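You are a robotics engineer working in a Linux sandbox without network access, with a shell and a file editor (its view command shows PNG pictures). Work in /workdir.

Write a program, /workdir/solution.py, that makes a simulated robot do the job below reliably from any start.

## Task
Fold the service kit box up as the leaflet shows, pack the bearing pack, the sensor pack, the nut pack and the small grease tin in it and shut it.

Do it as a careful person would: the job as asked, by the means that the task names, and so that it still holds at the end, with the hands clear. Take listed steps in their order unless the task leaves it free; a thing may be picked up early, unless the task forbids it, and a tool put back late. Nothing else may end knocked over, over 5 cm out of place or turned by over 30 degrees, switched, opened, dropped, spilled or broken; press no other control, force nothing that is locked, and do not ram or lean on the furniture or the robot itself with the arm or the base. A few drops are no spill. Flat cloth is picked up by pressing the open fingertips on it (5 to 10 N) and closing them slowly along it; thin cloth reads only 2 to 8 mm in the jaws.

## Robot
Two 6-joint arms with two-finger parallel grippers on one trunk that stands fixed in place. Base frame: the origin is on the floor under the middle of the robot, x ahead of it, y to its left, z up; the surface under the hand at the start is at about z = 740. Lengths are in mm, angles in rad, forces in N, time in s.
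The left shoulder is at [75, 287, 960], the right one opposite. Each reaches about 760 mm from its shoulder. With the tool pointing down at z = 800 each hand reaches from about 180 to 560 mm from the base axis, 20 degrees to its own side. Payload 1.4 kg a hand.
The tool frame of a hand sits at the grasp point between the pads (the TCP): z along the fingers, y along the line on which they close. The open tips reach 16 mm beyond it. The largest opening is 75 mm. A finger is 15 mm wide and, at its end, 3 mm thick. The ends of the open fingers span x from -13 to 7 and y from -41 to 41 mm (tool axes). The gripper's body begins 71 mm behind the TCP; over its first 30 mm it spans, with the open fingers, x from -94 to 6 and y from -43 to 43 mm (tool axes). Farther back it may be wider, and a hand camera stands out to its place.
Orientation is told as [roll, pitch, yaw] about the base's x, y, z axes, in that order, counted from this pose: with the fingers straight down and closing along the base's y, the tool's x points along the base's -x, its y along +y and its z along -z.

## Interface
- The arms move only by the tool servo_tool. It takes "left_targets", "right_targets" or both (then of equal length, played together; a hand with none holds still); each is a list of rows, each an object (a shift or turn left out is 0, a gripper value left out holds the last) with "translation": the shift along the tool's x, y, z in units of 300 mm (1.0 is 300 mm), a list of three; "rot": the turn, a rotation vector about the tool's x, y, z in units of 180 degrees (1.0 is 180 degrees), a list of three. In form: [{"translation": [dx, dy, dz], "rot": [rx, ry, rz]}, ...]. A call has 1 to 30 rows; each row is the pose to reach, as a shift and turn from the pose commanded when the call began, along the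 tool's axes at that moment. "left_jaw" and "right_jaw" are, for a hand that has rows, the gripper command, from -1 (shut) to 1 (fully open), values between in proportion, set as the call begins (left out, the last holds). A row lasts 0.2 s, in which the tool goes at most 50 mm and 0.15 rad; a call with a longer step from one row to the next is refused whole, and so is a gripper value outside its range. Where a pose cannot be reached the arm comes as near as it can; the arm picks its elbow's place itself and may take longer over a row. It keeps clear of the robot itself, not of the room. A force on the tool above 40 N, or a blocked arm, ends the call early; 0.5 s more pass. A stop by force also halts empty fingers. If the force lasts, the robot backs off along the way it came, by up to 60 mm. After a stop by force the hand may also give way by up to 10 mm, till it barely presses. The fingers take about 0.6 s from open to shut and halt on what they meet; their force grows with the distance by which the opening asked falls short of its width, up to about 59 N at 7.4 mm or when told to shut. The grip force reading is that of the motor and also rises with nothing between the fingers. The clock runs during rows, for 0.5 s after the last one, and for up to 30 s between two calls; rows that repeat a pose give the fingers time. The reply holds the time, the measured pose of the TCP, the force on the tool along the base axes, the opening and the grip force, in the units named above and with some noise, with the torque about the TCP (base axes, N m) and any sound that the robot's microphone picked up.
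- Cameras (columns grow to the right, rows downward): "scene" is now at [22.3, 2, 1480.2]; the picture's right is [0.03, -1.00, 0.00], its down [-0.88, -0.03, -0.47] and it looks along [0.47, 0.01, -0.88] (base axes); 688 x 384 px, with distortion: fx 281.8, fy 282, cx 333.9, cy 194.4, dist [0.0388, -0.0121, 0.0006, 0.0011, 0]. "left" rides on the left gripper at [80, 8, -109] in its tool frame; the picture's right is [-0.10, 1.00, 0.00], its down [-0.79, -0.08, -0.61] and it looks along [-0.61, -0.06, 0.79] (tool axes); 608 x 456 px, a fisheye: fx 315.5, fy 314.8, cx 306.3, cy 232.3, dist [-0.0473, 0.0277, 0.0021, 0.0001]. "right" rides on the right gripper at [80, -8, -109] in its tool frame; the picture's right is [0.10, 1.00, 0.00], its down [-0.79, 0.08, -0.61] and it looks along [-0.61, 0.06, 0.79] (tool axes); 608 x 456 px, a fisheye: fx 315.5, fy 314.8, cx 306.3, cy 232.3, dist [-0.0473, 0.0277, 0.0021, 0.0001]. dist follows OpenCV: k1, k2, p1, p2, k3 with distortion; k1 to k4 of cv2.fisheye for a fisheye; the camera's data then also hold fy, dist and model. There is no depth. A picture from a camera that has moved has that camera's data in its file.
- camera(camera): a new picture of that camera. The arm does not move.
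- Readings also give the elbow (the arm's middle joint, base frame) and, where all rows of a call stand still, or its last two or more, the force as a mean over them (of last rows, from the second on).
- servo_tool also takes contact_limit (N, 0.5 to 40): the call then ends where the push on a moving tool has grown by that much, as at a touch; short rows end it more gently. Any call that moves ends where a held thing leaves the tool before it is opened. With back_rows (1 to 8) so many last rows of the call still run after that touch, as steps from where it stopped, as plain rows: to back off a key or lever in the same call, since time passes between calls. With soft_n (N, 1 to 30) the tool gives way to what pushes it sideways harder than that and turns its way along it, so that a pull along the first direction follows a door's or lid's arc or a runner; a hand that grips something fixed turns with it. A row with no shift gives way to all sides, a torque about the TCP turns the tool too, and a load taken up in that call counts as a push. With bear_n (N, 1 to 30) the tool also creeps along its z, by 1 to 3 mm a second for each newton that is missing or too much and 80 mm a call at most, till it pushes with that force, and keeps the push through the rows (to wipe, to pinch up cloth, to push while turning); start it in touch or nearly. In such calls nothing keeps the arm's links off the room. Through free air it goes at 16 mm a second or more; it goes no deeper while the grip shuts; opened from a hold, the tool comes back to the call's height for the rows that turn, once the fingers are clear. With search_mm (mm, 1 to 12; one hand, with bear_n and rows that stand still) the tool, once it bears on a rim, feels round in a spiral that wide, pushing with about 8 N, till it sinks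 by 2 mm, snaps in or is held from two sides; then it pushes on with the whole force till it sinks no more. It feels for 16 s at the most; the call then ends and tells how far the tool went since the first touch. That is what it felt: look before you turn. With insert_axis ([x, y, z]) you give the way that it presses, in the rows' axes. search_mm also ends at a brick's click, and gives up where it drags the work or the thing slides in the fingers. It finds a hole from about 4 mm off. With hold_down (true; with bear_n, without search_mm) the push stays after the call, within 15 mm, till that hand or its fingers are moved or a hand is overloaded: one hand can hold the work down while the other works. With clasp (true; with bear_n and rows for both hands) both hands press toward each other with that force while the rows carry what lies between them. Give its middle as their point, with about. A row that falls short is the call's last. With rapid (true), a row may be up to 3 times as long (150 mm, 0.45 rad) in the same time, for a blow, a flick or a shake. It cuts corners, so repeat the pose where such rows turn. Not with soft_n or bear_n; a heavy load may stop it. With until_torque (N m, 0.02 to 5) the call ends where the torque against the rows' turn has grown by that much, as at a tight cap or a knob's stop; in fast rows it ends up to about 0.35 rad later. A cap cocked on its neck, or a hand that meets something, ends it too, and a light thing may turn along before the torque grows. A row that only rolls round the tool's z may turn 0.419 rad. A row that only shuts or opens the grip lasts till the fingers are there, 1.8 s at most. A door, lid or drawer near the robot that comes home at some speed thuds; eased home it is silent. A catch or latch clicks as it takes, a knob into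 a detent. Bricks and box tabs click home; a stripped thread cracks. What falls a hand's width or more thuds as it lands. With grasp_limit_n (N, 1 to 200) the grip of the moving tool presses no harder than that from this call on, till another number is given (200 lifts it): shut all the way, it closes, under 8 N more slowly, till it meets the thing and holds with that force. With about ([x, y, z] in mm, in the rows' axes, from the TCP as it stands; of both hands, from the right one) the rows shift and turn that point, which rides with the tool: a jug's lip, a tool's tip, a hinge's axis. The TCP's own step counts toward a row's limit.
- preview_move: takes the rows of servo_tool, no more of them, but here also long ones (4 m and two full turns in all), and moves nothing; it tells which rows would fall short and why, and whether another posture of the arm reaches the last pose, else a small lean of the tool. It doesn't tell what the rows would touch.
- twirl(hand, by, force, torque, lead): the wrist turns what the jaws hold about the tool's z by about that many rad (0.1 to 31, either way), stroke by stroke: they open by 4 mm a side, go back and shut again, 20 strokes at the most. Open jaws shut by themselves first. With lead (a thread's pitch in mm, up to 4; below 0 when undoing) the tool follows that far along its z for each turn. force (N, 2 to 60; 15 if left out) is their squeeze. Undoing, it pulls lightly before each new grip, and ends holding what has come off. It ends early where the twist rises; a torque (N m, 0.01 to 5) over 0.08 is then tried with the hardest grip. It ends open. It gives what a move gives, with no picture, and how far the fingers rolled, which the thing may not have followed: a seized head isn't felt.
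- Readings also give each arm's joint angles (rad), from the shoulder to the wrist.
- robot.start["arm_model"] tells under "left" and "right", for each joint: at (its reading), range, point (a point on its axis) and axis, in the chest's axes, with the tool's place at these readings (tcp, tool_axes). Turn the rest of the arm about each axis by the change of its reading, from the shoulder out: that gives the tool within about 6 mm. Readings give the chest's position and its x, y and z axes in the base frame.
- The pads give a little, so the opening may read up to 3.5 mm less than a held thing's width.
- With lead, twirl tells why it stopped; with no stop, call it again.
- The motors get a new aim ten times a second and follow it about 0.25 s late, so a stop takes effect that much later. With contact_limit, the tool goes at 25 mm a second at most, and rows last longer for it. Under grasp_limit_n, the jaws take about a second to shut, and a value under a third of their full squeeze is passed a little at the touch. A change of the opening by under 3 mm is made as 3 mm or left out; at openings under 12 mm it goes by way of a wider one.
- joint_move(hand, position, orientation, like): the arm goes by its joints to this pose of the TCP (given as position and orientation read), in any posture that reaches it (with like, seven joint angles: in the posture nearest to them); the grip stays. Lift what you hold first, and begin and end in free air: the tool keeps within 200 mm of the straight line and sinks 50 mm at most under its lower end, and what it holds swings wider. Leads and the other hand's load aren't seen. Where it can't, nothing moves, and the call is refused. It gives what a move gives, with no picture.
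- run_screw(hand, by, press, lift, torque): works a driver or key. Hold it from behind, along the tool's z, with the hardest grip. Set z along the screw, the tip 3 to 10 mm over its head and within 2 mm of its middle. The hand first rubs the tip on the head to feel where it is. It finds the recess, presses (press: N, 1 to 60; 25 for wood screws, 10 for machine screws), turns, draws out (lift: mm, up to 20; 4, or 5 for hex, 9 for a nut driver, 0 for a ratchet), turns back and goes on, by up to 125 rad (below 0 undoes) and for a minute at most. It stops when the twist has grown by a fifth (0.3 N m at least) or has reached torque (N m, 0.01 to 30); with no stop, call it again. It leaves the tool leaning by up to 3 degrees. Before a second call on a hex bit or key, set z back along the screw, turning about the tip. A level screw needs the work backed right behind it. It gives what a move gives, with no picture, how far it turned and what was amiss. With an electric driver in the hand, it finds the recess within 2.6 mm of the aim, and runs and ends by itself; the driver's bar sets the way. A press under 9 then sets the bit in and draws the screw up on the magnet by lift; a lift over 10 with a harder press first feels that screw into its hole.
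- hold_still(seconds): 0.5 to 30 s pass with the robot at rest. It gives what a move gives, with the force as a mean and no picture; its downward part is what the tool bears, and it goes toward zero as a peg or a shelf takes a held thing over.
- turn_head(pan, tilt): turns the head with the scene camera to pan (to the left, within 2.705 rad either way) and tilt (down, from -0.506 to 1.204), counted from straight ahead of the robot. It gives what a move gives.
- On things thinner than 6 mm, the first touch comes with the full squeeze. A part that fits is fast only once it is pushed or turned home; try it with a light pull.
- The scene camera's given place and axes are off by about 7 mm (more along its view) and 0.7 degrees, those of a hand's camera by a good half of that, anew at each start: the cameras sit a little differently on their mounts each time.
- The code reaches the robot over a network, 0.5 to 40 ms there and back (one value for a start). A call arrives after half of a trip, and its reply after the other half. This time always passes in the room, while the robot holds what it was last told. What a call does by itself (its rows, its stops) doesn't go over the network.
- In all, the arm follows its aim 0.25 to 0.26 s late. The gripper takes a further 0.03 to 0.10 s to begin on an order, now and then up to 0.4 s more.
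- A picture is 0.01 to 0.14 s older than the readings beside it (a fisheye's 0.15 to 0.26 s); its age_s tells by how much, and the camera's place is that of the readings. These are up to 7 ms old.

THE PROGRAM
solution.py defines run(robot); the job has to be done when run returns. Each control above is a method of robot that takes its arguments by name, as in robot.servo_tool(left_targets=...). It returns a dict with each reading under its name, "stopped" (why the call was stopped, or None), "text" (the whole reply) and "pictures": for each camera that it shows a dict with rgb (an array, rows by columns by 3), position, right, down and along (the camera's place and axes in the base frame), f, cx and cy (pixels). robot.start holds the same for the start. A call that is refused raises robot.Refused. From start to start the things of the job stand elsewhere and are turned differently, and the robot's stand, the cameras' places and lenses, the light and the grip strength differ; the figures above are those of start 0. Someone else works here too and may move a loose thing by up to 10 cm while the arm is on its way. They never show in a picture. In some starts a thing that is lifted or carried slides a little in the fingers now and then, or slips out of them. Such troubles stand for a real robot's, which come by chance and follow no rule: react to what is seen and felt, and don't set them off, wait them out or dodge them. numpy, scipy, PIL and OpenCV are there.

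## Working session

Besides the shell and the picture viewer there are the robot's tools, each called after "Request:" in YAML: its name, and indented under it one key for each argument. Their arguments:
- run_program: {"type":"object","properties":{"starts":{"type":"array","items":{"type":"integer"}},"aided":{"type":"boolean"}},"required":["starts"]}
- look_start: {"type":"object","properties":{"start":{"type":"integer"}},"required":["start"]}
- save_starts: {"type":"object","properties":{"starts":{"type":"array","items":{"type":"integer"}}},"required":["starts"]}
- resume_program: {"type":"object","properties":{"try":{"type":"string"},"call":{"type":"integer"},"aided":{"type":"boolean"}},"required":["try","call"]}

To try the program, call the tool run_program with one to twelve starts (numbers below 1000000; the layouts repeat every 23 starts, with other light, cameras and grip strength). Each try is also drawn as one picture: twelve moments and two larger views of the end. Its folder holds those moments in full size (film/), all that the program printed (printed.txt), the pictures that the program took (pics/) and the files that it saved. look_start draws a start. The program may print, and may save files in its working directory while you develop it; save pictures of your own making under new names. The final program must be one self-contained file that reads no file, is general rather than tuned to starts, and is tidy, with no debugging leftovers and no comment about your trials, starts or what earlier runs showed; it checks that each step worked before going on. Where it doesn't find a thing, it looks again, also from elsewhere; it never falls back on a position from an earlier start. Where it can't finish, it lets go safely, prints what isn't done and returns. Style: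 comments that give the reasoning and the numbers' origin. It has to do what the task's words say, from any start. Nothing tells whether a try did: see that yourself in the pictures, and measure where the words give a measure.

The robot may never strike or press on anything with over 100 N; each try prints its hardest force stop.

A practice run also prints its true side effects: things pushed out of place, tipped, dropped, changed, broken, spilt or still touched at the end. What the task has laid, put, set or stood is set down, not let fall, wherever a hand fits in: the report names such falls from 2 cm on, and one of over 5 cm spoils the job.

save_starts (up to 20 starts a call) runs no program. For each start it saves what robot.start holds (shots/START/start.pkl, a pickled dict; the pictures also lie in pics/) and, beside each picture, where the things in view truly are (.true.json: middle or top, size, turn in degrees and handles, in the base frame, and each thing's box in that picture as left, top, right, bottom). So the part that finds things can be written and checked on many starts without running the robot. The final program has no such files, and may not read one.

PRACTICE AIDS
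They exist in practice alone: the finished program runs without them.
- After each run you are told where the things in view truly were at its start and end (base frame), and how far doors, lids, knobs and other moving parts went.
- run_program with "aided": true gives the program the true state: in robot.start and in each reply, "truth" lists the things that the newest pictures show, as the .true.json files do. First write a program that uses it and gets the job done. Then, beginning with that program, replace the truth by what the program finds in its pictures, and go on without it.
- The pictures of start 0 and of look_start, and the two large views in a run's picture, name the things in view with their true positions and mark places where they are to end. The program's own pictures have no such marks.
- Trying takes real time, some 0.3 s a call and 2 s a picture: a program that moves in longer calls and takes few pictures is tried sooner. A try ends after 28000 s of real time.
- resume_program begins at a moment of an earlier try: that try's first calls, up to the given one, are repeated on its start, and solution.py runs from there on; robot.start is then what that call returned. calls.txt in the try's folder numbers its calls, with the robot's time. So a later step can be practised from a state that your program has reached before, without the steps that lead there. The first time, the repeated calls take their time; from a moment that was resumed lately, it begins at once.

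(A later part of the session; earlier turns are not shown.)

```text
truly, at the end (base frame, mm): service kit box middle [494.0, 104.0, 741.0], turned 33.0 degrees; bearing pack middle [453.0, -120.0, 749.0], turned 98.0 degrees; service kit box inside top [493.0, 105.0, 743.0], turned 33.0 degrees; sensor pack middle [399.0, -337.0, 749.0], turned 35.0 degrees; nut pack middle [404.0, -210.0, 749.0], turned 90.0 degrees; small grease tin middle [276.0, -286.0, 749.0], turned -128.0 degrees; service kit box lid flap middle [335.0, 349.0, 741.0], turned to 0.0 degrees (shut 90.0, open 0.0); service kit box right lid wing middle [473.0, 332.0, 741.0], turned to 0.0 degrees (shut 90.0, open 0.0); service kit box lid middle [386.0, 271.0, 741.0], turned to 0.0 degrees (shut 90.0, open 0.0); service kit box left lid wing middle [295.0, 216.0, 741.0], turned to 0.0 degrees (shut 90.0, open 0.0); service kit box back wall middle [438.0, 190.0, 741.0], turned to -0.0 degrees (shut 90.0, open 0.0); service kit box right back ear middle [537.0, 253.0, 741.0], turned to 0.0 degrees (shut 90.0, open 0.0); service kit box left back ear middle [341.0, 126.0, 741.0], turned to 0.0 degrees (shut 90.0, open 0.0)
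truly, parts that move: service kit box left back ear turns from 90 (shut) to 0 (open) degrees: 0 at the start, 0 to 0 on the way, 0 at the end; service kit box left side turns from 90 (shut) to 0 (open) degrees: 0 at the start, 0 to 0 on the way, 0 at the end; service kit box left lid wing turns from 90 (shut) to 0 (open) degrees: 0 at the start, 0 to 0 on the way, 0 at the end; service kit box left front ear turns from 90 (shut) to 0 (open) degrees: -0 at the start, -0 to -0 on the way, -0 at the end; service kit box back wall turns from 90 (shut) to 0 (open) degrees: -0 at the start, -0 to -0 on the way, -0 at the end; service kit box lid turns from 90 (shut) to 0 (open) degrees: 0 at the start, 0 to 0 on the way, 0 at the end; service kit box front wall turns from 90 (shut) to 0 (open) degrees: -0 at the start, -0 to -0 on the way, -0 at the end; service kit box wall top turns from 90 (shut) to 0 (open) degrees: -0 at the start, -0 to -0 on the way, -0 at the end
FAILED TypeError("Pinch.__init__() missing 1 required positional argument: 'places'") Traceback (most recent call last):
  File "solution.py", line 2754, in run
    job.run(); say("DONE")
    ~~~~~~~^^
  File "solution.py", line 2629, in run
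    if not self.next_step():
           ~~~~~~~~~~~~~~^^
  File "solution.py", line 2607, in next_step
    elif self.folds_left():
         ~~~~~~~~~~~~~~~^^
  File "solution.py", line 2463, in folds_left
    for work in upright("side" + end, 77, FAR_SIDE)]
                ~~~~~~~^^^^^^^^^^^^^^^^^^^^^^^^^^^^
  File "solution.py", line 2449, in upright
    if angle[name] < (17 if self.attempts[str(Pinch(name))] < 2 else 12):
                                              ~~~~~^^^^^^
TypeError: Pinch.__init__() missing 1 required positional argument: 'places'

end call 17 41s real 55s cpu 3s

start 115: the program ran to its end; ended at 40 s after 17 calls; force stops 0; side effects: none; picture: runs/116_start115/film.png
truly, at the start (base frame, mm): service kit box middle [415.0, 151.0, 741.0], turned 14.0 degrees; bearing pack middle [307.0, -151.0, 749.0], turned -67.0 degrees; service kit box inside top [415.0, 153.0, 743.0], turned 14.0 degrees; sensor pack middle [399.0, -339.0, 749.0], turned 152.0 degrees; nut pack middle [581.0, -71.0, 749.0], turned 156.0 degrees; small grease tin middle [476.0, -195.0, 749.0], turned 170.0 degrees; service kit box left front ear middle [328.0, 22.0, 741.0], turned to -0.0 degrees (shut 90.0, open 0.0); service kit box left side middle [302.0, 122.0, 741.0], turned to 0.0 degrees (shut 90.0, open 0.0); service kit box left back ear middle [277.0, 220.0, 741.0], turned to 0.0 degrees (shut 90.0, open 0.0); service kit box front wall middle [441.0, 52.0, 741.0], turned to -0.0 degrees (shut 90.0, open 0.0); service kit box inner wall middle [455.0, -4.0, 741.0], turned to -0.0 degrees (shut 90.0, open 0.0); service kit box wall top middle [448.0, 24.0, 741.0], turned to -0.0 degrees (shut 90.0, open 0.0); service kit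 box back wall middle [390.0, 250.0, 741.0], turned to -0.0 degrees (shut 90.0, open 0.0); service kit box left lid wing middle [262.0, 320.0, 741.0], turned to 0.0 degrees (shut 90.0, open 0.0); service kit box right front ear middle [554.0, 81.0, 741.0], turned to -0.0 degrees (shut 90.0, open 0.0); service kit box right side middle [529.0, 180.0, 741.0], turned to 0.0 degrees (shut 90.0, open 0.0)
truly, at the end (base frame, mm): service kit box middle [415.0, 151.0, 741.0], turned 14.0 degrees; bearing pack middle [307.0, -151.0, 749.0], turned -67.0 degrees; service kit box inside top [415.0, 153.0, 743.0], turned 14.0 degrees; sensor pack middle [399.0, -339.0, 749.0], turned 152.0 degrees; nut pack middle [581.0, -71.0, 749.0], turned 156.0 degrees; small grease tin middle [476.0, -195.0, 749.0], turned 170.0 degrees; service kit box lid flap middle [343.0, 433.0, 741.0], turned to 0.0 degrees (shut 90.0, open 0.0); service kit box lid middle [366.0, 344.0, 741.0], turned to 0.0 degrees (shut 90.0, open 0.0); service kit box left lid wing middle [262.0, 320.0, 741.0], turned to 0.0 degrees (shut 90.0, open 0.0); service kit box right lid wing middle [468.0, 373.0, 741.0], turned to 0.0 degrees (shut 90.0, open 0.0); service kit box back wall middle [390.0, 250.0, 741.0], turned to -0.0 degrees (shut 90.0, open 0.0); service kit box left back ear middle [277.0, 220.0, 741.0], turned to 0.0 degrees (shut 90.0, open 0.0); service kit box right back ear middle [503.0, 279.0, 741.0], turned to 0.0 degrees (shut 90.0, open 0.0); service kit box left side middle [302.0, 122.0, 741.0], turned to 0.0 degrees (shut 90.0, open 0.0); service kit box right side middle [529.0, 180.0, 741.0], turned to 0.0 degrees (shut 90.0, open 0.0)
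truly, parts that move: service kit box left front ear turns from 90 (shut) to 0 (open) degrees: -0 at the start, -0 to -0 on the way, -0 at the end; service kit box left side turns from 90 (shut) to 0 (open) degrees: 0 at the start, 0 to 0 on the way, 0 at the end; service kit box left back ear turns from 90 (shut) to 0 (open) degrees: 0 at the start, 0 to 0 on the way, 0 at the end; service kit box front wall turns from 90 (shut) to 0 (open) degrees: -0 at the start, -0 to -0 on the way, -0 at the end; service kit box inner wall turns from 90 (shut) to 0 (open) degrees: -0 at the start, -0 to -0 on the way, -0 at the end; service kit box wall top turns from 90 (shut) to 0 (open) degrees: -0 at the start, -0 to -0 on the way, -0 at the end; service kit box back wall turns from 90 (shut) to 0 (open) degrees: -0 at the start, -0 to -0 on the way, -0 at the end; service kit box left lid wing turns from 90 (shut) to 0 (open) degrees: 0 at the start, 0 to 0 on the way, 0 at the end
FAILED TypeError("Pinch.__init__() missing 1 required positional argument: 'places'") Traceback (most recent call last):
  File "solution.py", line 2754, in run
    job.run(); say("DONE")
    ~~~~~~~^^
  File "solution.py", line 2629, in run
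    if not self.next_step():
           ~~~~~~~~~~~~~~^^
  File "solution.py", line 2607, in next_step
    elif self.folds_left():
         ~~~~~~~~~~~~~~~^^
  File "solution.py", line 2463, in folds_left
    for work in upright("side" + end, 77, FAR_SIDE)]
                ~~~~~~~^^^^^^^^^^^^^^^^^^^^^^^^^^^^
  File "solution.py", line 2449, in upright
    if angle[name] < (17 if self.attempts[str(Pinch(name))] < 2 else 12):
                                              ~~~~~^^^^^^
TypeError: Pinch.__init__() missing 1 required positional argument: 'places'

end call 17 40s real 71s cpu 3s

start 116: the program ran to its end; ended at 35 s after 15 calls; force stops 0; side effects: none; picture: runs/116_start116/film.png
truly, at the start (base frame, mm): service kit box middle [389.0, 69.0, 741.0], turned -3.0 degrees; bearing pack middle [422.0, -259.0, 749.0], turned 171.0 degrees; service kit box inside top [389.0, 71.0, 743.0], turned -3.0 degrees; sensor pack middle [522.0, -142.0, 749.0], turned 13.0 degrees; nut pack middle [259.0, -225.0, 749.0], turned 166.0 degrees; small grease tin middle [281.0, -153.0, 749.0], turned -7.0 degrees; service kit box left side middle [272.0, 75.0, 741.0], turned to 0.0 degrees (shut 90.0, open 0.0); service kit box left back ear middle [277.0, 176.0, 741.0], turned to 0.0 degrees (shut 90.0, open 0.0); service kit box back wall middle [394.0, 171.0, 741.0], turned to -0.0 degrees (shut 90.0, open 0.0); service kit box left front ear middle [267.0, -28.0, 741.0], turned to -0.0 degrees (shut 90.0, open 0.0); service kit box front wall middle [384.0, -33.0, 741.0], turned to -0.0 degrees (shut 90.0, open 0.0); service kit box wall top middle [383.0, -62.0, 741.0], turned to -0.0 degrees (shut 90.0, open 0.0); service kit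 box right side middle [506.0, 64.0, 741.0], turned to 0.0 degrees (shut 90.0, open 0.0); service kit box inner wall middle [382.0, -90.0, 741.0], turned to -0.0 degrees (shut 90.0, open 0.0); service kit box left lid wing middle [292.0, 276.0, 741.0], turned to 0.0 degrees (shut 90.0, open 0.0); service kit box lid middle [399.0, 268.0, 741.0], turned to 0.0 degrees (shut 90.0, open 0.0)
truly, at the end (base frame, mm): service kit box middle [389.0, 69.0, 741.0], turned -3.0 degrees; bearing pack middle [422.0, -259.0, 749.0], turned 171.0 degrees; service kit box inside top [389.0, 71.0, 743.0], turned -3.0 degrees; sensor pack middle [522.0, -142.0, 749.0], turned 13.0 degrees; nut pack middle [259.0, -225.0, 749.0], turned 166.0 degrees; small grease tin middle [281.0, -153.0, 749.0], turned -7.0 degrees; service kit box lid flap middle [403.0, 360.0, 741.0], turned to 0.0 degrees (shut 90.0, open 0.0); service kit box left lid wing middle [292.0, 276.0, 741.0], turned to 0.0 degrees (shut 90.0, open 0.0); service kit box lid middle [399.0, 268.0, 741.0], turned to 0.0 degrees (shut 90.0, open 0.0); service kit box right lid wing middle [505.0, 266.0, 741.0], turned to 0.0 degrees (shut 90.0, open 0.0); service kit box left back ear middle [277.0, 176.0, 741.0], turned to 0.0 degrees (shut 90.0, open 0.0); service kit box back wall middle [394.0, 171.0, 741.0], turned to -0.0 degrees (shut 90.0, open 0.0); service kit box right back ear middle [511.0, 165.0, 741.0], turned to 0.0 degrees (shut 90.0, open 0.0); service kit box inner wall middle [382.0, -90.0, 741.0], turned to -0.0 degrees (shut 90.0, open 0.0)
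truly, parts that move: service kit box left side turns from 90 (shut) to 0 (open) degrees: 0 at the start, 0 to 0 on the way, 0 at the end; service kit box left back ear turns from 90 (shut) to 0 (open) degrees: 0 at the start, 0 to 0 on the way, 0 at the end; service kit box back wall turns from 90 (shut) to 0 (open) degrees: -0 at the start, -0 to -0 on the way, -0 at the end; service kit box left front ear turns from 90 (shut) to 0 (open) degrees: -0 at the start, -0 to -0 on the way, -0 at the end; service kit box front wall turns from 90 (shut) to 0 (open) degrees: -0 at the start, -0 to -0 on the way, -0 at the end; service kit box wall top turns from 90 (shut) to 0 (open) degrees: -0 at the start, -0 to -0 on the way, -0 at the end; service kit box right side turns from 90 (shut) to 0 (open) degrees: 0 at the start, 0 to 0 on the way, 0 at the end; service kit box inner wall turns from 90 (shut) to 0 (open) degrees: -0 at the start, -0 to -0 on the way, -0 at the end
FAILED TypeError("Pinch.__init__() missing 1 required positional argument: 'places'") Traceback (most recent call last):
  File "solution.py", line 2754, in run
    job.run(); say("DONE")
    ~~~~~~~^^
  File "solution.py", line 2629, in run
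    if not self.next_step():
           ~~~~~~~~~~~~~~^^
  File "solution.py", line 2607, in next_step
    elif self.folds_left():
         ~~~~~~~~~~~~~~~^^
  File "solution.py", line 2463, in folds_left
    for work in upright("side" + end, 77, FAR_SIDE)]
                ~~~~~~~^^^^^^^^^^^^^^^^^^^^^^^^^^^^
  File "solution.py", line 2449, in upright
    if angle[name] < (17 if self.attempts[str(Pinch(name))] < 2 else 12):
                                              ~~~~~^^^^^^
TypeError: Pinch.__init__() missing 1 required positional argument: 'places'

end call 15 35s real 48s cpu 3s

start 117: the program ran to its end; ended at 30 s after 15 calls; force stops 0; side effects: none; picture: runs/116_start117/film.png
truly, at the start (base frame, mm): service kit box middle [472.0, 182.0, 741.0], turned -32.0 degrees; bearing pack middle [637.0, -164.0, 749.0], turned -4.0 degrees; service kit box inside top [473.0, 183.0, 743.0], turned -32.0 degrees; sensor pack middle [464.0, -260.0, 749.0], turned 78.0 degrees; nut pack middle [406.0, -94.0, 749.0], turned 171.0 degrees; small grease tin middle [497.0, -92.0, 749.0], turned 0.0 degrees; service kit box left front ear middle [318.0, 156.0, 741.0], turned to -0.0 degrees (shut 90.0, open 0.0); service kit box inner wall middle [388.0, 46.0, 741.0], turned to -0.0 degrees (shut 90.0, open 0.0); service kit box wall top middle [403.0, 70.0, 741.0], turned to -0.0 degrees (shut 90.0, open 0.0); service kit box front wall middle [418.0, 94.0, 741.0], turned to -0.0 degrees (shut 90.0, open 0.0); service kit box left side middle [372.0, 243.0, 741.0], turned to 0.0 degrees (shut 90.0, open 0.0); service kit box right front ear middle [518.0, 33.0, 741.0], turned to -0.0 degrees (shut 90.0, open 0.0); service kit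 box right side middle [572.0, 120.0, 741.0], turned to 0.0 degrees (shut 90.0, open 0.0); service kit box left back ear middle [425.0, 330.0, 741.0], turned to 0.0 degrees (shut 90.0, open 0.0); service kit box back wall middle [525.0, 269.0, 741.0], turned to -0.0 degrees (shut 90.0, open 0.0); service kit box right back ear middle [625.0, 207.0, 741.0], turned to 0.0 degrees (shut 90.0, open 0.0)
truly, at the end (base frame, mm): service kit box middle [472.0, 182.0, 741.0], turned -32.0 degrees; bearing pack middle [637.0, -164.0, 749.0], turned -4.0 degrees; service kit box inside top [473.0, 183.0, 743.0], turned -32.0 degrees; sensor pack middle [464.0, -260.0, 749.0], turned 78.0 degrees; nut pack middle [406.0, -94.0, 749.0], turned 171.0 degrees; small grease tin middle [497.0, -92.0, 749.0], turned 0.0 degrees; service kit box left lid wing middle [487.0, 410.0, 741.0], turned to 0.0 degrees (shut 90.0, open 0.0); service kit box left back ear middle [425.0, 330.0, 741.0], turned to 0.0 degrees (shut 90.0, open 0.0); service kit box left side middle [372.0, 243.0, 741.0], turned to 0.0 degrees (shut 90.0, open 0.0); service kit box lid middle [576.0, 351.0, 741.0], turned to 0.0 degrees (shut 90.0, open 0.0); service kit box back wall middle [525.0, 269.0, 741.0], turned to -0.0 degrees (shut 90.0, open 0.0); service kit box lid flap middle [624.0, 430.0, 741.0], turned to 0.0 degrees (shut 90.0, open 0.0); service kit box left front ear middle [318.0, 156.0, 741.0], turned to -0.0 degrees (shut 90.0, open 0.0)
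truly, parts that move: service kit box left front ear turns from 90 (shut) to 0 (open) degrees: -0 at the start, -0 to -0 on the way, -0 at the end; service kit box inner wall turns from 90 (shut) to 0 (open) degrees: -0 at the start, -0 to -0 on the way, -0 at the end; service kit box wall top turns from 90 (shut) to 0 (open) degrees: -0 at the start, -0 to -0 on the way, -0 at the end; service kit box front wall turns from 90 (shut) to 0 (open) degrees: -0 at the start, -0 to -0 on the way, -0 at the end; service kit box left side turns from 90 (shut) to 0 (open) degrees: 0 at the start, 0 to 0 on the way, 0 at the end; service kit box right front ear turns from 90 (shut) to 0 (open) degrees: -0 at the start, -0 to -0 on the way, -0 at the end; service kit box right side turns from 90 (shut) to 0 (open) degrees: 0 at the start, 0 to 0 on the way, 0 at the end; service kit box left back ear turns from 90 (shut) to 0 (open) degrees: 0 at the start, 0 to 0 on the way, 0 at the end
FAILED TypeError("Pinch.__init__() missing 1 required positional argument: 'places'") Traceback (most recent call last):
  File "solution.py", line 2754, in run
    job.run(); say("DONE")
    ~~~~~~~^^
  File "solution.py", line 2629, in run
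    if not self.next_step():
           ~~~~~~~~~~~~~~^^
  File "solution.py", line 2607, in next_step
    elif self.folds_left():
         ~~~~~~~~~~~~~~~^^
  File "solution.py", line 2463, in folds_left
    for work in upright("side" + end, 77, FAR_SIDE)]
                ~~~~~~~^^^^^^^^^^^^^^^^^^^^^^^^^^^^
  File "solution.py", line 2449, in upright
    if angle[name] < (17 if self.attempts[str(Pinch(name))] < 2 else 12):
                                              ~~~~~^^^^^^
TypeError: Pinch.__init__() missing 1 required positional argument: 'places'

end call 15 30s real 42s cpu 3s

start 118: the program ran to its end; ended at 33 s after 15 calls; force stops 0; side effects: none; picture: runs/116_start118/film.png
truly, at the start (base frame, mm): service kit box middle [486.0, 263.0, 741.0], turned -24.0 degrees; bearing pack middle [651.0, -109.0, 749.0], turned 101.0 degrees; service kit box inside top [486.0, 265.0, 743.0], turned -24.0 degrees; sensor pack middle [559.0, -204.0, 749.0], turned 7.0 degrees; nut pack middle [579.0, -5.0, 749.0], turned 26.0 degrees; small grease tin middle [674.0, 45.0, 749.0], turned 93.0 degrees; service kit box left front ear middle [337.0, 218.0, 741.0], turned to -0.0 degrees (shut 90.0, open 0.0); service kit box wall top middle [432.0, 144.0, 741.0], turned to -0.0 degrees (shut 90.0, open 0.0); service kit box inner wall middle [420.0, 118.0, 741.0], turned to -0.0 degrees (shut 90.0, open 0.0); service kit box front wall middle [444.0, 170.0, 741.0], turned to -0.0 degrees (shut 90.0, open 0.0); service kit box left side middle [379.0, 311.0, 741.0], turned to 0.0 degrees (shut 90.0, open 0.0); service kit box right front ear middle [550.0, 122.0, 741.0], turned to -0.0 degrees (shut 90.0, open 0.0); service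 kit box right side middle [593.0, 215.0, 741.0], turned to 0.0 degrees (shut 90.0, open 0.0); service kit box left back ear middle [421.0, 404.0, 741.0], turned to 0.0 degrees (shut 90.0, open 0.0); service kit box back wall middle [528.0, 357.0, 741.0], turned to -0.0 degrees (shut 90.0, open 0.0); service kit box right back ear middle [634.0, 308.0, 741.0], turned to 0.0 degrees (shut 90.0, open 0.0)
truly, at the end (base frame, mm): service kit box middle [486.0, 263.0, 741.0], turned -24.0 degrees; bearing pack middle [651.0, -109.0, 749.0], turned 101.0 degrees; service kit box inside top [486.0, 265.0, 743.0], turned -24.0 degrees; sensor pack middle [559.0, -204.0, 749.0], turned 7.0 degrees; nut pack middle [579.0, -5.0, 749.0], turned 26.0 degrees; small grease tin middle [674.0, 45.0, 749.0], turned 93.0 degrees; service kit box left back ear middle [421.0, 404.0, 741.0], turned to 0.0 degrees (shut 90.0, open 0.0); service kit box left lid wing middle [471.0, 492.0, 741.0], turned to 0.0 degrees (shut 90.0, open 0.0); service kit box left side middle [379.0, 311.0, 741.0], turned to 0.0 degrees (shut 90.0, open 0.0); service kit box back wall middle [528.0, 357.0, 741.0], turned to -0.0 degrees (shut 90.0, open 0.0); service kit box lid middle [567.0, 445.0, 741.0], turned to 0.0 degrees (shut 90.0, open 0.0); service kit box left front ear middle [337.0, 218.0, 741.0], turned to -0.0 degrees (shut 90.0, open 0.0); service kit box lid flap middle [605.0, 529.0, 741.0], turned to 0.0 degrees (shut 90.0, open 0.0); service kit box front wall middle [444.0, 170.0, 741.0], turned to -0.0 degrees (shut 90.0, open 0.0); service kit box wall top middle [432.0, 144.0, 741.0], turned to -0.0 degrees (shut 90.0, open 0.0); service kit box right lid wing middle [666.0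, 404.0, 741.0], turned to 0.0 degrees (shut 90.0, open 0.0)
truly, parts that move: service kit box left front ear turns from 90 (shut) to 0 (open) degrees: -0 at the start, -0 to -0 on the way, -0 at the end; service kit box wall top turns from 90 (shut) to 0 (open) degrees: -0 at the start, -0 to -0 on the way, -0 at the end; service kit box inner wall turns from 90 (shut) to 0 (open) degrees: -0 at the start, -0 to -0 on the way, -0 at the end; service kit box front wall turns from 90 (shut) to 0 (open) degrees: -0 at the start, -0 to -0 on the way, -0 at the end; service kit box left side turns from 90 (shut) to 0 (open) degrees: 0 at the start, 0 to 0 on the way, 0 at the end; service kit box right front ear turns from 90 (shut) to 0 (open) degrees: -0 at the start, -0 to -0 on the way, -0 at the end; service kit box right side turns from 90 (shut) to 0 (open) degrees: 0 at the start, 0 to 0 on the way, 0 at the end; service kit box left back ear turns from 90 (shut) to 0 (open) degrees: 0 at the start, 0 to 0 on the way, 0 at the end
FAILED TypeError("Pinch.__init__() missing 1 required positional argument: 'places'") Traceback (most recent call last):
  File "solution.py", line 2754, in run
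    job.run(); say("DONE")
    ~~~~~~~^^
  File "solution.py", line 2629, in run
    if not self.next_step():
           ~~~~~~~~~~~~~~^^
  File "solution.py", line 2607, in next_step
    elif self.folds_left():
         ~~~~~~~~~~~~~~~^^
  File "solution.py", line 2463, in folds_left
    for work in upright("side" + end, 77, FAR_SIDE)]
                ~~~~~~~^^^^^^^^^^^^^^^^^^^^^^^^^^^^
  File "solution.py", line 2449, in upright
    if angle[name] < (17 if self.attempts[str(Pinch(name))] < 2 else 12):
                                              ~~~~~^^^^^^
TypeError: Pinch.__init__() missing 1 required positional argument: 'places'

end call 15 32s real 52s cpu 3s

start 119: the program ran to its end; ended at 31 s after 15 calls; force stops 0; side effects: none; picture: runs/116_start119/film.png
truly, at the start (base frame, mm): service kit box middle [428.0, 188.0, 741.0], turned 13.0 degrees; bearing pack middle [408.0, -57.0, 749.0], turned 118.0 degrees; service kit box inside top [428.0, 190.0, 743.0], turned 13.0 degrees; sensor pack middle [380.0, -208.0, 749.0], turned -178.0 degrees; nut pack middle [541.0, -155.0, 749.0], turned -47.0 degrees; small grease tin middle [259.0, 4.0, 749.0], turned -108.0 degrees; service kit box left side middle [314.0, 162.0, 741.0], turned to 0.0 degrees (shut 90.0, open 0.0); service kit box left front ear middle [337.0, 62.0, 741.0], turned to -0.0 degrees (shut 90.0, open 0.0); service kit box front wall middle [451.0, 88.0, 741.0], turned to -0.0 degrees (shut 90.0, open 0.0); service kit box left back ear middle [292.0, 261.0, 741.0], turned to 0.0 degrees (shut 90.0, open 0.0); service kit box wall top middle [457.0, 60.0, 741.0], turned to -0.0 degrees (shut 90.0, open 0.0); service kit box inner wall middle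 [463.0, 32.0, 741.0], turned to -0.0 degrees (shut 90.0, open 0.0); service kit box back wall middle [406.0, 288.0, 741.0], turned to -0.0 degrees (shut 90.0, open 0.0); service kit box left lid wing middle [280.0, 362.0, 741.0], turned to 0.0 degrees (shut 90.0, open 0.0); service kit box right side middle [543.0, 214.0, 741.0], turned to 0.0 degrees (shut 90.0, open 0.0); service kit box right front ear middle [565.0, 114.0, 741.0], turned to -0.0 degrees (shut 90.0, open 0.0)
truly, at the end (base frame, mm): service kit box middle [428.0, 188.0, 741.0], turned 13.0 degrees; bearing pack middle [408.0, -57.0, 749.0], turned 118.0 degrees; service kit box inside top [428.0, 190.0, 743.0], turned 13.0 degrees; sensor pack middle [380.0, -208.0, 749.0], turned -178.0 degrees; nut pack middle [541.0, -155.0, 749.0], turned -47.0 degrees; small grease tin middle [259.0, 4.0, 749.0], turned -108.0 degrees; service kit box lid flap middle [364.0, 472.0, 741.0], turned to 0.0 degrees (shut 90.0, open 0.0); service kit box lid middle [384.0, 382.0, 741.0], turned to 0.0 degrees (shut 90.0, open 0.0); service kit box left lid wing middle [280.0, 362.0, 741.0], turned to 0.0 degrees (shut 90.0, open 0.0); service kit box right lid wing middle [488.0, 409.0, 741.0], turned to 0.0 degrees (shut 90.0, open 0.0); service kit box back wall middle [406.0, 288.0, 741.0], turned to -0.0 degrees (shut 90.0, open 0.0); service kit box left back ear middle [292.0, 261.0, 741.0], turned to 0.0 degrees (shut 90.0, open 0.0); service kit box right back ear middle [520.0, 313.0, 741.0], turned to 0.0 degrees (shut 90.0, open 0.0); service kit box left side middle [314.0, 162.0, 741.0], turned to 0.0 degrees (shut 90.0, open 0.0); service kit box right side middle [543.0, 214.0, 741.0], turned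 to 0.0 degrees (shut 90.0, open 0.0)
truly, parts that move: service kit box left side turns from 90 (shut) to 0 (open) degrees: 0 at the start, 0 to 0 on the way, 0 at the end; service kit box left front ear turns from 90 (shut) to 0 (open) degrees: -0 at the start, -0 to -0 on the way, -0 at the end; service kit box front wall turns from 90 (shut) to 0 (open) degrees: -0 at the start, -0 to -0 on the way, -0 at the end; service kit box left back ear turns from 90 (shut) to 0 (open) degrees: 0 at the start, 0 to 0 on the way, 0 at the end; service kit box wall top turns from 90 (shut) to 0 (open) degrees: -0 at the start, -0 to -0 on the way, -0 at the end; service kit box inner wall turns from 90 (shut) to 0 (open) degrees: -0 at the start, -0 to -0 on the way, -0 at the end; service kit box back wall turns from 90 (shut) to 0 (open) degrees: -0 at the start, -0 to -0 on the way, -0 at the end; service kit box left lid wing turns from 90 (shut) to 0 (open) degrees: 0 at the start, 0 to 0 on the way, 0 at the end
FAILED TypeError("Pinch.__init__() missing 1 required positional argument: 'places'") Traceback (most recent call last):
  File "solution.py", line 2754, in run
    job.run(); say("DONE")
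    ~~~~~~~^^
  File "solution.py", line 2629, in run
    if not self.next_step():
           ~~~~~~~~~~~~~~^^
  File "solution.py", line 2607, in next_step
    elif self.folds_left():
         ~~~~~~~~~~~~~~~^^
  File "solution.py", line 2463, in folds_left
    for work in upright("side" + end, 77, FAR_SIDE)]
                ~~~~~~~^^^^^^^^^^^^^^^^^^^^^^^^^^^^
  File "solution.py", line 2449, in upright
    if angle[name] < (17 if self.attempts[str(Pinch(name))] < 2 else 12):
                                              ~~~~~^^^^^^
TypeError: Pinch.__init__() missing 1 required positional argument: 'places'

end call 15 31s real 50s cpu 3s

start 120: the program ran to its end; ended at 42 s after 17 calls; force stops 0; side effects: none; picture: runs/116_start120/film.png
truly, at the start (base frame, mm): service kit box middle [427.0, 171.0, 741.0], turned -10.0 degrees; bearing pack middle [500.0, -257.0, 749.0], turned 83.0 degrees; service kit box inside top [428.0, 173.0, 743.0], turned -10.0 degrees; sensor pack middle [410.0, -100.0, 749.0], turned 93.0 degrees; nut pack middle [575.0, -89.0, 749.0], turned -108.0 degrees; small grease tin middle [340.0, -281.0, 749.0], turned 38.0 degrees; service kit box left front ear middle [294.0, 91.0, 741.0], turned to -0.0 degrees (shut 90.0, open 0.0); service kit box left side middle [312.0, 192.0, 741.0], turned to 0.0 degrees (shut 90.0, open 0.0); service kit box front wall middle [409.0, 71.0, 741.0], turned to -0.0 degrees (shut 90.0, open 0.0); service kit box wall top middle [404.0, 42.0, 741.0], turned to -0.0 degrees (shut 90.0, open 0.0); service kit box inner wall middle [399.0, 14.0, 741.0], turned to -0.0 degrees (shut 90.0, open 0.0); service kit box left back ear middle [330.0, 292.0, 741.0], turned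 to 0.0 degrees (shut 90.0, open 0.0); service kit box back wall middle [445.0, 272.0, 741.0], turned to -0.0 degrees (shut 90.0, open 0.0); service kit box right front ear middle [524.0, 50.0, 741.0], turned to -0.0 degrees (shut 90.0, open 0.0); service kit box right side middle [543.0, 151.0, 741.0], turned to 0.0 degrees (shut 90.0, open 0.0); service kit box left lid wing middle [358.0, 389.0, 741.0], turned to 0.0 degrees (shut 90.0, open 0.0)
truly, at the end (base frame, mm): service kit box middle [427.0, 171.0, 741.0], turned -10.0 degrees; bearing pack middle [500.0, -257.0, 749.0], turned 83.0 degrees; service kit box inside top [428.0, 173.0, 743.0], turned -10.0 degrees; sensor pack middle [410.0, -100.0, 749.0], turned 93.0 degrees; nut pack middle [575.0, -89.0, 749.0], turned -108.0 degrees; small grease tin middle [340.0, -281.0, 749.0], turned 38.0 degrees; service kit box left lid wing middle [358.0, 389.0, 741.0], turned to 0.0 degrees (shut 90.0, open 0.0); service kit box lid flap middle [479.0, 458.0, 741.0], turned to 0.0 degrees (shut 90.0, open 0.0); service kit box lid middle [462.0, 367.0, 741.0], turned to 0.0 degrees (shut 90.0, open 0.0); service kit box left back ear middle [330.0, 292.0, 741.0], turned to 0.0 degrees (shut 90.0, open 0.0); service kit box back wall middle [445.0, 272.0, 741.0], turned to -0.0 degrees (shut 90.0, open 0.0); service kit box right lid wing middle [568.0, 352.0, 741.0], turned to 0.0 degrees (shut 90.0, open 0.0); service kit box left side middle [312.0, 192.0, 741.0], turned to 0.0 degrees (shut 90.0, open 0.0); service kit box right back ear middle [560.0, 251.0, 741.0], turned to 0.0 degrees (shut 90.0, open 0.0)
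truly, parts that move: service kit box left front ear turns from 90 (shut) to 0 (open) degrees: -0 at the start, -0 to -0 on the way, -0 at the end; service kit box left side turns from 90 (shut) to 0 (open) degrees: 0 at the start, 0 to 0 on the way, 0 at the end; service kit box front wall turns from 90 (shut) to 0 (open) degrees: -0 at the start, -0 to -0 on the way, -0 at the end; service kit box wall top turns from 90 (shut) to 0 (open) degrees: -0 at the start, -0 to -0 on the way, -0 at the end; service kit box inner wall turns from 90 (shut) to 0 (open) degrees: -0 at the start, -0 to -0 on the way, -0 at the end; service kit box left back ear turns from 90 (shut) to 0 (open) degrees: 0 at the start, 0 to 0 on the way, 0 at the end; service kit box back wall turns from 90 (shut) to 0 (open) degrees: -0 at the start, -0 to -0 on the way, -0 at the end; service kit box right front ear turns from 90 (shut) to 0 (open) degrees: -0 at the start, -0 to -0 on the way, -0 at the end
FAILED TypeError("Pinch.__init__() missing 1 required positional argument: 'places'") Traceback (most recent call last):
  File "solution.py", line 2754, in run
    job.run(); say("DONE")
    ~~~~~~~^^
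  File "solution.py", line 2629, in run
    if not self.next_step():
           ~~~~~~~~~~~~~~^^
  File "solution.py", line 2607, in next_step
    elif self.folds_left():
         ~~~~~~~~~~~~~~~^^
  File "solution.py", line 2463, in folds_left
    for work in upright("side" + end, 77, FAR_SIDE)]
                ~~~~~~~^^^^^^^^^^^^^^^^^^^^^^^^^^^^
  File "solution.py", line 2449, in upright
    if angle[name] < (17 if self.attempts[str(Pinch(name))] < 2 else 12):
                                              ~~~~~^^^^^^
TypeError: Pinch.__init__() missing 1 required positional argument: 'places'

end call 17 42s real 68s cpu 3s

start 121: the program ran to its end; ended at 32 s after 15 calls; force stops 0; side effects: none; picture: runs/116_start121/film.png
truly, at the start (base frame, mm): service kit box middle [352.0, 119.0, 741.0], turned -23.0 degrees; bearing pack middle [320.0, -295.0, 749.0], turned -26.0 degrees; service kit box inside top [353.0, 120.0, 743.0], turned -23.0 degrees; sensor pack middle [506.0, -277.0, 749.0], turned -168.0 degrees; nut pack middle [530.0, -92.0, 749.0], turned 151.0 degrees; small grease tin middle [407.0, -209.0, 749.0], turned -59.0 degrees; service kit box front wall middle [312.0, 24.0, 741.0], turned to -0.0 degrees (shut 90.0, open 0.0); service kit box left front ear middle [204.0, 70.0, 741.0], turned to -0.0 degrees (shut 90.0, open 0.0); service kit box wall top middle [301.0, -2.0, 741.0], turned to -0.0 degrees (shut 90.0, open 0.0); service kit box inner wall middle [289.0, -28.0, 741.0], turned to -0.0 degrees (shut 90.0, open 0.0); service kit box left side middle [244.0, 165.0, 741.0], turned to 0.0 degrees (shut 90.0, open 0.0); service kit box right front ear middle [419.0, -22.0, 741.0], turned to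 -0.0 degrees (shut 90.0, open 0.0); service kit box right side middle [460.0, 73.0, 741.0], turned to 0.0 degrees (shut 90.0, open 0.0); service kit box back wall middle [392.0, 213.0, 741.0], turned to -0.0 degrees (shut 90.0, open 0.0); service kit box left back ear middle [284.0, 258.0, 741.0], turned to 0.0 degrees (shut 90.0, open 0.0); service kit box right back ear middle [500.0, 166.0, 741.0], turned to 0.0 degrees (shut 90.0, open 0.0)
truly, at the end (base frame, mm): service kit box middle [352.0, 119.0, 741.0], turned -23.0 degrees; bearing pack middle [320.0, -295.0, 749.0], turned -26.0 degrees; service kit box inside top [353.0, 120.0, 743.0], turned -23.0 degrees; sensor pack middle [506.0, -277.0, 749.0], turned -168.0 degrees; nut pack middle [530.0, -92.0, 749.0], turned 151.0 degrees; small grease tin middle [407.0, -209.0, 749.0], turned -59.0 degrees; service kit box left lid wing middle [334.0, 347.0, 741.0], turned to 0.0 degrees (shut 90.0, open 0.0); service kit box lid flap middle [467.0, 387.0, 741.0], turned to 0.0 degrees (shut 90.0, open 0.0); service kit box lid middle [430.0, 302.0, 741.0], turned to 0.0 degrees (shut 90.0, open 0.0); service kit box left back ear middle [284.0, 258.0, 741.0], turned to 0.0 degrees (shut 90.0, open 0.0); service kit box back wall middle [392.0, 213.0, 741.0], turned to -0.0 degrees (shut 90.0, open 0.0); service kit box right lid wing middle [529.0, 263.0, 741.0], turned to 0.0 degrees (shut 90.0, open 0.0); service kit box left side middle [244.0, 165.0, 741.0], turned to 0.0 degrees (shut 90.0, open 0.0); service kit box right back ear middle [500.0, 166.0, 741.0], turned to 0.0 degrees (shut 90.0, open 0.0)
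truly, parts that move: service kit box front wall turns from 90 (shut) to 0 (open) degrees: -0 at the start, -0 to -0 on the way, -0 at the end; service kit box left front ear turns from 90 (shut) to 0 (open) degrees: -0 at the start, -0 to -0 on the way, -0 at the end; service kit box wall top turns from 90 (shut) to 0 (open) degrees: -0 at the start, -0 to -0 on the way, -0 at the end; service kit box inner wall turns from 90 (shut) to 0 (open) degrees: -0 at the start, -0 to -0 on the way, -0 at the end; service kit box left side turns from 90 (shut) to 0 (open) degrees: 0 at the start, 0 to 0 on the way, 0 at the end; service kit box right front ear turns from 90 (shut) to 0 (open) degrees: -0 at the start, -0 to -0 on the way, -0 at the end; service kit box right side turns from 90 (shut) to 0 (open) degrees: 0 at the start, 0 to 0 on the way, 0 at the end; service kit box back wall turns from 90 (shut) to 0 (open) degrees: -0 at the start, -0 to -0 on the way, -0 at the end
FAILED TypeError("Pinch.__init__() missing 1 required positional argument: 'places'") Traceback (most recent call last):
  File "solution.py", line 2754, in run
    job.run(); say("DONE")
    ~~~~~~~^^
  File "solution.py", line 2629, in run
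    if not self.next_step():
           ~~~~~~~~~~~~~~^^
  File "solution.py", line 2607, in next_step
    elif self.folds_left():
         ~~~~~~~~~~~~~~~^^
  File "solution.py", line 2463, in folds_left
    for work in upright("side" + end, 77, FAR_SIDE)]
                ~~~~~~~^^^^^^^^^^^^^^^^^^^^^^^^^^^^
  File "solution.py", line 2449, in upright
    if angle[name] < (17 if self.attempts[str(Pinch(name))] < 2 else 12):
                                              ~~~~~^^^^^^
TypeError: Pinch.__init__() missing 1 required positional argument: 'places'

end call 15 32s real 50s cpu 3s

start 122: the program ran to its end; ended at 33 s after 15 calls; force stops 0; side effects: none; picture: runs/116_start122/film.png
truly, at the start (base frame, mm): service kit box middle [470.0, 299.0, 741.0], turned 151.0 degrees; bearing pack middle [414.0, -43.0, 749.0], turned 100.0 degrees; service kit box inside top [470.0, 298.0, 743.0], turned 151.0 degrees; sensor pack middle [543.0, -199.0, 749.0], turned 92.0 degrees; nut pack middle [719.0, -43.0, 749.0], turned -148.0 degrees; small grease tin middle [559.0, -50.0, 749.0], turned 99.0 degrees; service kit box lid middle [373.0, 126.0, 741.0], turned to -0.0 degrees (shut 90.0, open 0.0); service kit box back wall middle [420.0, 210.0, 741.0], turned to -0.0 degrees (shut 90.0, open 0.0); service kit box right lid wing middle [278.0, 175.0, 741.0], turned to 0.0 degrees (shut 90.0, open 0.0); service kit box right back ear middle [319.0, 268.0, 741.0], turned to 0.0 degrees (shut 90.0, open 0.0); service kit box lid flap middle [327.0, 45.0, 741.0], turned to 0.0 degrees (shut 90.0, open 0.0); service kit box left lid wing middle [464.0, 71.0, 741.0], turned to 0.0 degrees (shut 90.0, open 0.0); service kit box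 left back ear middle [522.0, 153.0, 741.0], turned to 0.0 degrees (shut 90.0, open 0.0); service kit box right side middle [368.0, 357.0, 741.0], turned to 0.0 degrees (shut 90.0, open 0.0); service kit box left side middle [573.0, 242.0, 741.0], turned to -0.0 degrees (shut 90.0, open 0.0); service kit box front wall middle [521.0, 388.0, 741.0], turned to -0.0 degrees (shut 90.0, open 0.0)
truly, at the end (base frame, mm): service kit box middle [470.0, 299.0, 741.0], turned 151.0 degrees; bearing pack middle [414.0, -43.0, 749.0], turned 100.0 degrees; service kit box inside top [470.0, 298.0, 743.0], turned 151.0 degrees; sensor pack middle [543.0, -199.0, 749.0], turned 92.0 degrees; nut pack middle [719.0, -43.0, 749.0], turned -148.0 degrees; small grease tin middle [559.0, -50.0, 749.0], turned 99.0 degrees; service kit box right front ear middle [419.0, 446.0, 741.0], turned to -0.0 degrees (shut 90.0, open 0.0); service kit box right side middle [368.0, 357.0, 741.0], turned to 0.0 degrees (shut 90.0, open 0.0); service kit box right back ear middle [319.0, 268.0, 741.0], turned to 0.0 degrees (shut 90.0, open 0.0); service kit box front wall middle [521.0, 388.0, 741.0], turned to -0.0 degrees (shut 90.0, open 0.0); service kit box wall top middle [535.0, 414.0, 741.0], turned to -0.0 degrees (shut 90.0, open 0.0); service kit box inner wall middle [549.0, 438.0, 741.0], turned to -0.0 degrees (shut 90.0, open 0.0); service kit box back wall middle [420.0, 210.0, 741.0], turned to -0.0 degrees (shut 90.0, open 0.0); service kit box right lid wing middle [278.0, 175.0, 741.0], turned to 0.0 degrees (shut 90.0, open 0.0); service kit box left front ear middle [623.0, 331.0, 741.0], turned to -0.0 degrees (shut 90.0, open 0.0); service kit box left side middle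 [573.0, 242.0, 741.0], turned to -0.0 degrees (shut 90.0, open 0.0)
truly, parts that move: service kit box lid turns from 90 (shut) to 0 (open) degrees: -0 at the start, -0 to -0 on the way, -0 at the end; service kit box back wall turns from 90 (shut) to 0 (open) degrees: -0 at the start, -0 to -0 on the way, -0 at the end; service kit box right lid wing turns from 90 (shut) to 0 (open) degrees: 0 at the start, 0 to 0 on the way, 0 at the end; service kit box right back ear turns from 90 (shut) to 0 (open) degrees: 0 at the start, 0 to 0 on the way, 0 at the end; service kit box lid flap turns from 90 (shut) to 0 (open) degrees: 0 at the start, 0 to 0 on the way, 0 at the end; service kit box left lid wing turns from 90 (shut) to 0 (open) degrees: 0 at the start, 0 to 0 on the way, 0 at the end; service kit box left back ear turns from 90 (shut) to 0 (open) degrees: 0 at the start, 0 to 0 on the way, 0 at the end; service kit box right side turns from 90 (shut) to 0 (open) degrees: 0 at the start, 0 to 0 on the way, 0 at the end
FAILED TypeError("Pinch.__init__() missing 1 required positional argument: 'places'") Traceback (most recent call last):
  File "solution.py", line 2754, in run
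    job.run(); say("DONE")
    ~~~~~~~^^
  File "solution.py", line 2629, in run
    if not self.next_step():
           ~~~~~~~~~~~~~~^^
  File "solution.py", line 2607, in next_step
    elif self.folds_left():
         ~~~~~~~~~~~~~~~^^
  File "solution.py", line 2463, in folds_left
    for work in upright("side" + end, 77, FAR_SIDE)]
                ~~~~~~~^^^^^^^^^^^^^^^^^^^^^^^^^^^^
  File "solution.py", line 2449, in upright
    if angle[name] < (17 if self.attempts[str(Pinch(name))] < 2 else 12):
                                              ~~~~~^^^^^^
TypeError: Pinch.__init__() missing 1 required positional argument: 'places'

end call 15 33s real 61s cpu 3s

start 123: the program ran to its end; ended at 31 s after 15 calls; force stops 0; side effects: none; picture: runs/116_start123/film.png
truly, at the start (base frame, mm): service kit box middle [390.0, 287.0, 741.0], turned 15.0 degrees; bearing pack middle [553.0, -95.0, 749.0], turned 145.0 degrees; service kit box inside top [389.0, 289.0, 743.0], turned 15.0 degrees; sensor pack middle [418.0, 27.0, 749.0], turned 166.0 degrees; nut pack middle [289.0, -71.0, 749.0], turned -87.0 degrees; small grease tin middle [235.0, 88.0, 749.0], turned 178.0 degrees; service kit box left side middle [276.0, 258.0, 741.0], turned to 0.0 degrees (shut 90.0, open 0.0); service kit box left front ear middle [302.0, 159.0, 741.0], turned to -0.0 degrees (shut 90.0, open 0.0); service kit box front wall middle [416.0, 188.0, 741.0], turned to -0.0 degrees (shut 90.0, open 0.0); service kit box left back ear middle [251.0, 356.0, 741.0], turned to 0.0 degrees (shut 90.0, open 0.0); service kit box wall top middle [423.0, 161.0, 741.0], turned to -0.0 degrees (shut 90.0, open 0.0); service kit box back wall middle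 [364.0, 386.0, 741.0], turned to -0.0 degrees (shut 90.0, open 0.0); service kit box inner wall middle [430.0, 133.0, 741.0], turned to -0.0 degrees (shut 90.0, open 0.0); service kit box right side middle [503.0, 317.0, 741.0], turned to 0.0 degrees (shut 90.0, open 0.0); service kit box right front ear middle [529.0, 218.0, 741.0], turned to -0.0 degrees (shut 90.0, open 0.0); service kit box left lid wing middle [236.0, 457.0, 741.0], turned to 0.0 degrees (shut 90.0, open 0.0)
truly, at the end (base frame, mm): service kit box middle [390.0, 287.0, 741.0], turned 15.0 degrees; bearing pack middle [553.0, -95.0, 749.0], turned 145.0 degrees; service kit box inside top [389.0, 289.0, 743.0], turned 15.0 degrees; sensor pack middle [418.0, 27.0, 749.0], turned 166.0 degrees; nut pack middle [289.0, -71.0, 749.0], turned -87.0 degrees; small grease tin middle [235.0, 88.0, 749.0], turned 178.0 degrees; service kit box lid middle [340.0, 480.0, 741.0], turned to 0.0 degrees (shut 90.0, open 0.0); service kit box lid flap middle [316.0, 570.0, 741.0], turned to 0.0 degrees (shut 90.0, open 0.0); service kit box left lid wing middle [236.0, 457.0, 741.0], turned to 0.0 degrees (shut 90.0, open 0.0); service kit box back wall middle [364.0, 386.0, 741.0], turned to -0.0 degrees (shut 90.0, open 0.0); service kit box right lid wing middle [442.0, 510.0, 741.0], turned to 0.0 degrees (shut 90.0, open 0.0); service kit box left back ear middle [251.0, 356.0, 741.0], turned to 0.0 degrees (shut 90.0, open 0.0); service kit box right back ear middle [477.0, 415.0, 741.0], turned to 0.0 degrees (shut 90.0, open 0.0); service kit box left side middle [276.0, 258.0, 741.0], turned to 0.0 degrees (shut 90.0, open 0.0); service kit box right side middle [503.0, 317.0, 741.0], turned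 to 0.0 degrees (shut 90.0, open 0.0); service kit box front wall middle [416.0, 188.0, 741.0], turned to -0.0 degrees (shut 90.0, open 0.0)
truly, parts that move: service kit box left side turns from 90 (shut) to 0 (open) degrees: 0 at the start, 0 to 0 on the way, 0 at the end; service kit box left front ear turns from 90 (shut) to 0 (open) degrees: -0 at the start, -0 to -0 on the way, -0 at the end; service kit box front wall turns from 90 (shut) to 0 (open) degrees: -0 at the start, -0 to -0 on the way, -0 at the end; service kit box left back ear turns from 90 (shut) to 0 (open) degrees: 0 at the start, 0 to 0 on the way, 0 at the end; service kit box wall top turns from 90 (shut) to 0 (open) degrees: -0 at the start, -0 to -0 on the way, -0 at the end; service kit box back wall turns from 90 (shut) to 0 (open) degrees: -0 at the start, -0 to -0 on the way, -0 at the end; service kit box inner wall turns from 90 (shut) to 0 (open) degrees: -0 at the start, -0 to -0 on the way, -0 at the end; service kit box right side turns from 90 (shut) to 0 (open) degrees: 0 at the start, 0 to 0 on the way, 0 at the end
FAILED TypeError("Pinch.__init__() missing 1 required positional argument: 'places'") Traceback (most recent call last):
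  File "solution.py", line 2754, in run
    job.run(); say("DONE")
    ~~~~~~~^^
  File "solution.py", line 2629, in run
    if not self.next_step():
           ~~~~~~~~~~~~~~^^
  File "solution.py", line 2607, in next_step
    elif self.folds_left():
         ~~~~~~~~~~~~~~~^^
  File "solution.py", line 2463, in folds_left
    for work in upright("side" + end, 77, FAR_SIDE)]
                ~~~~~~~^^^^^^^^^^^^^^^^^^^^^^^^^^^^
  File "solution.py", line 2449, in upright
    if angle[name] < (17 if self.attempts[str(Pinch(name))] < 2 else 12):
                                              ~~~~~^^^^^^
TypeError: Pinch.__init__() missing 1 required positional argument: 'places'

end call 15 31s real 58s cpu 3s
```

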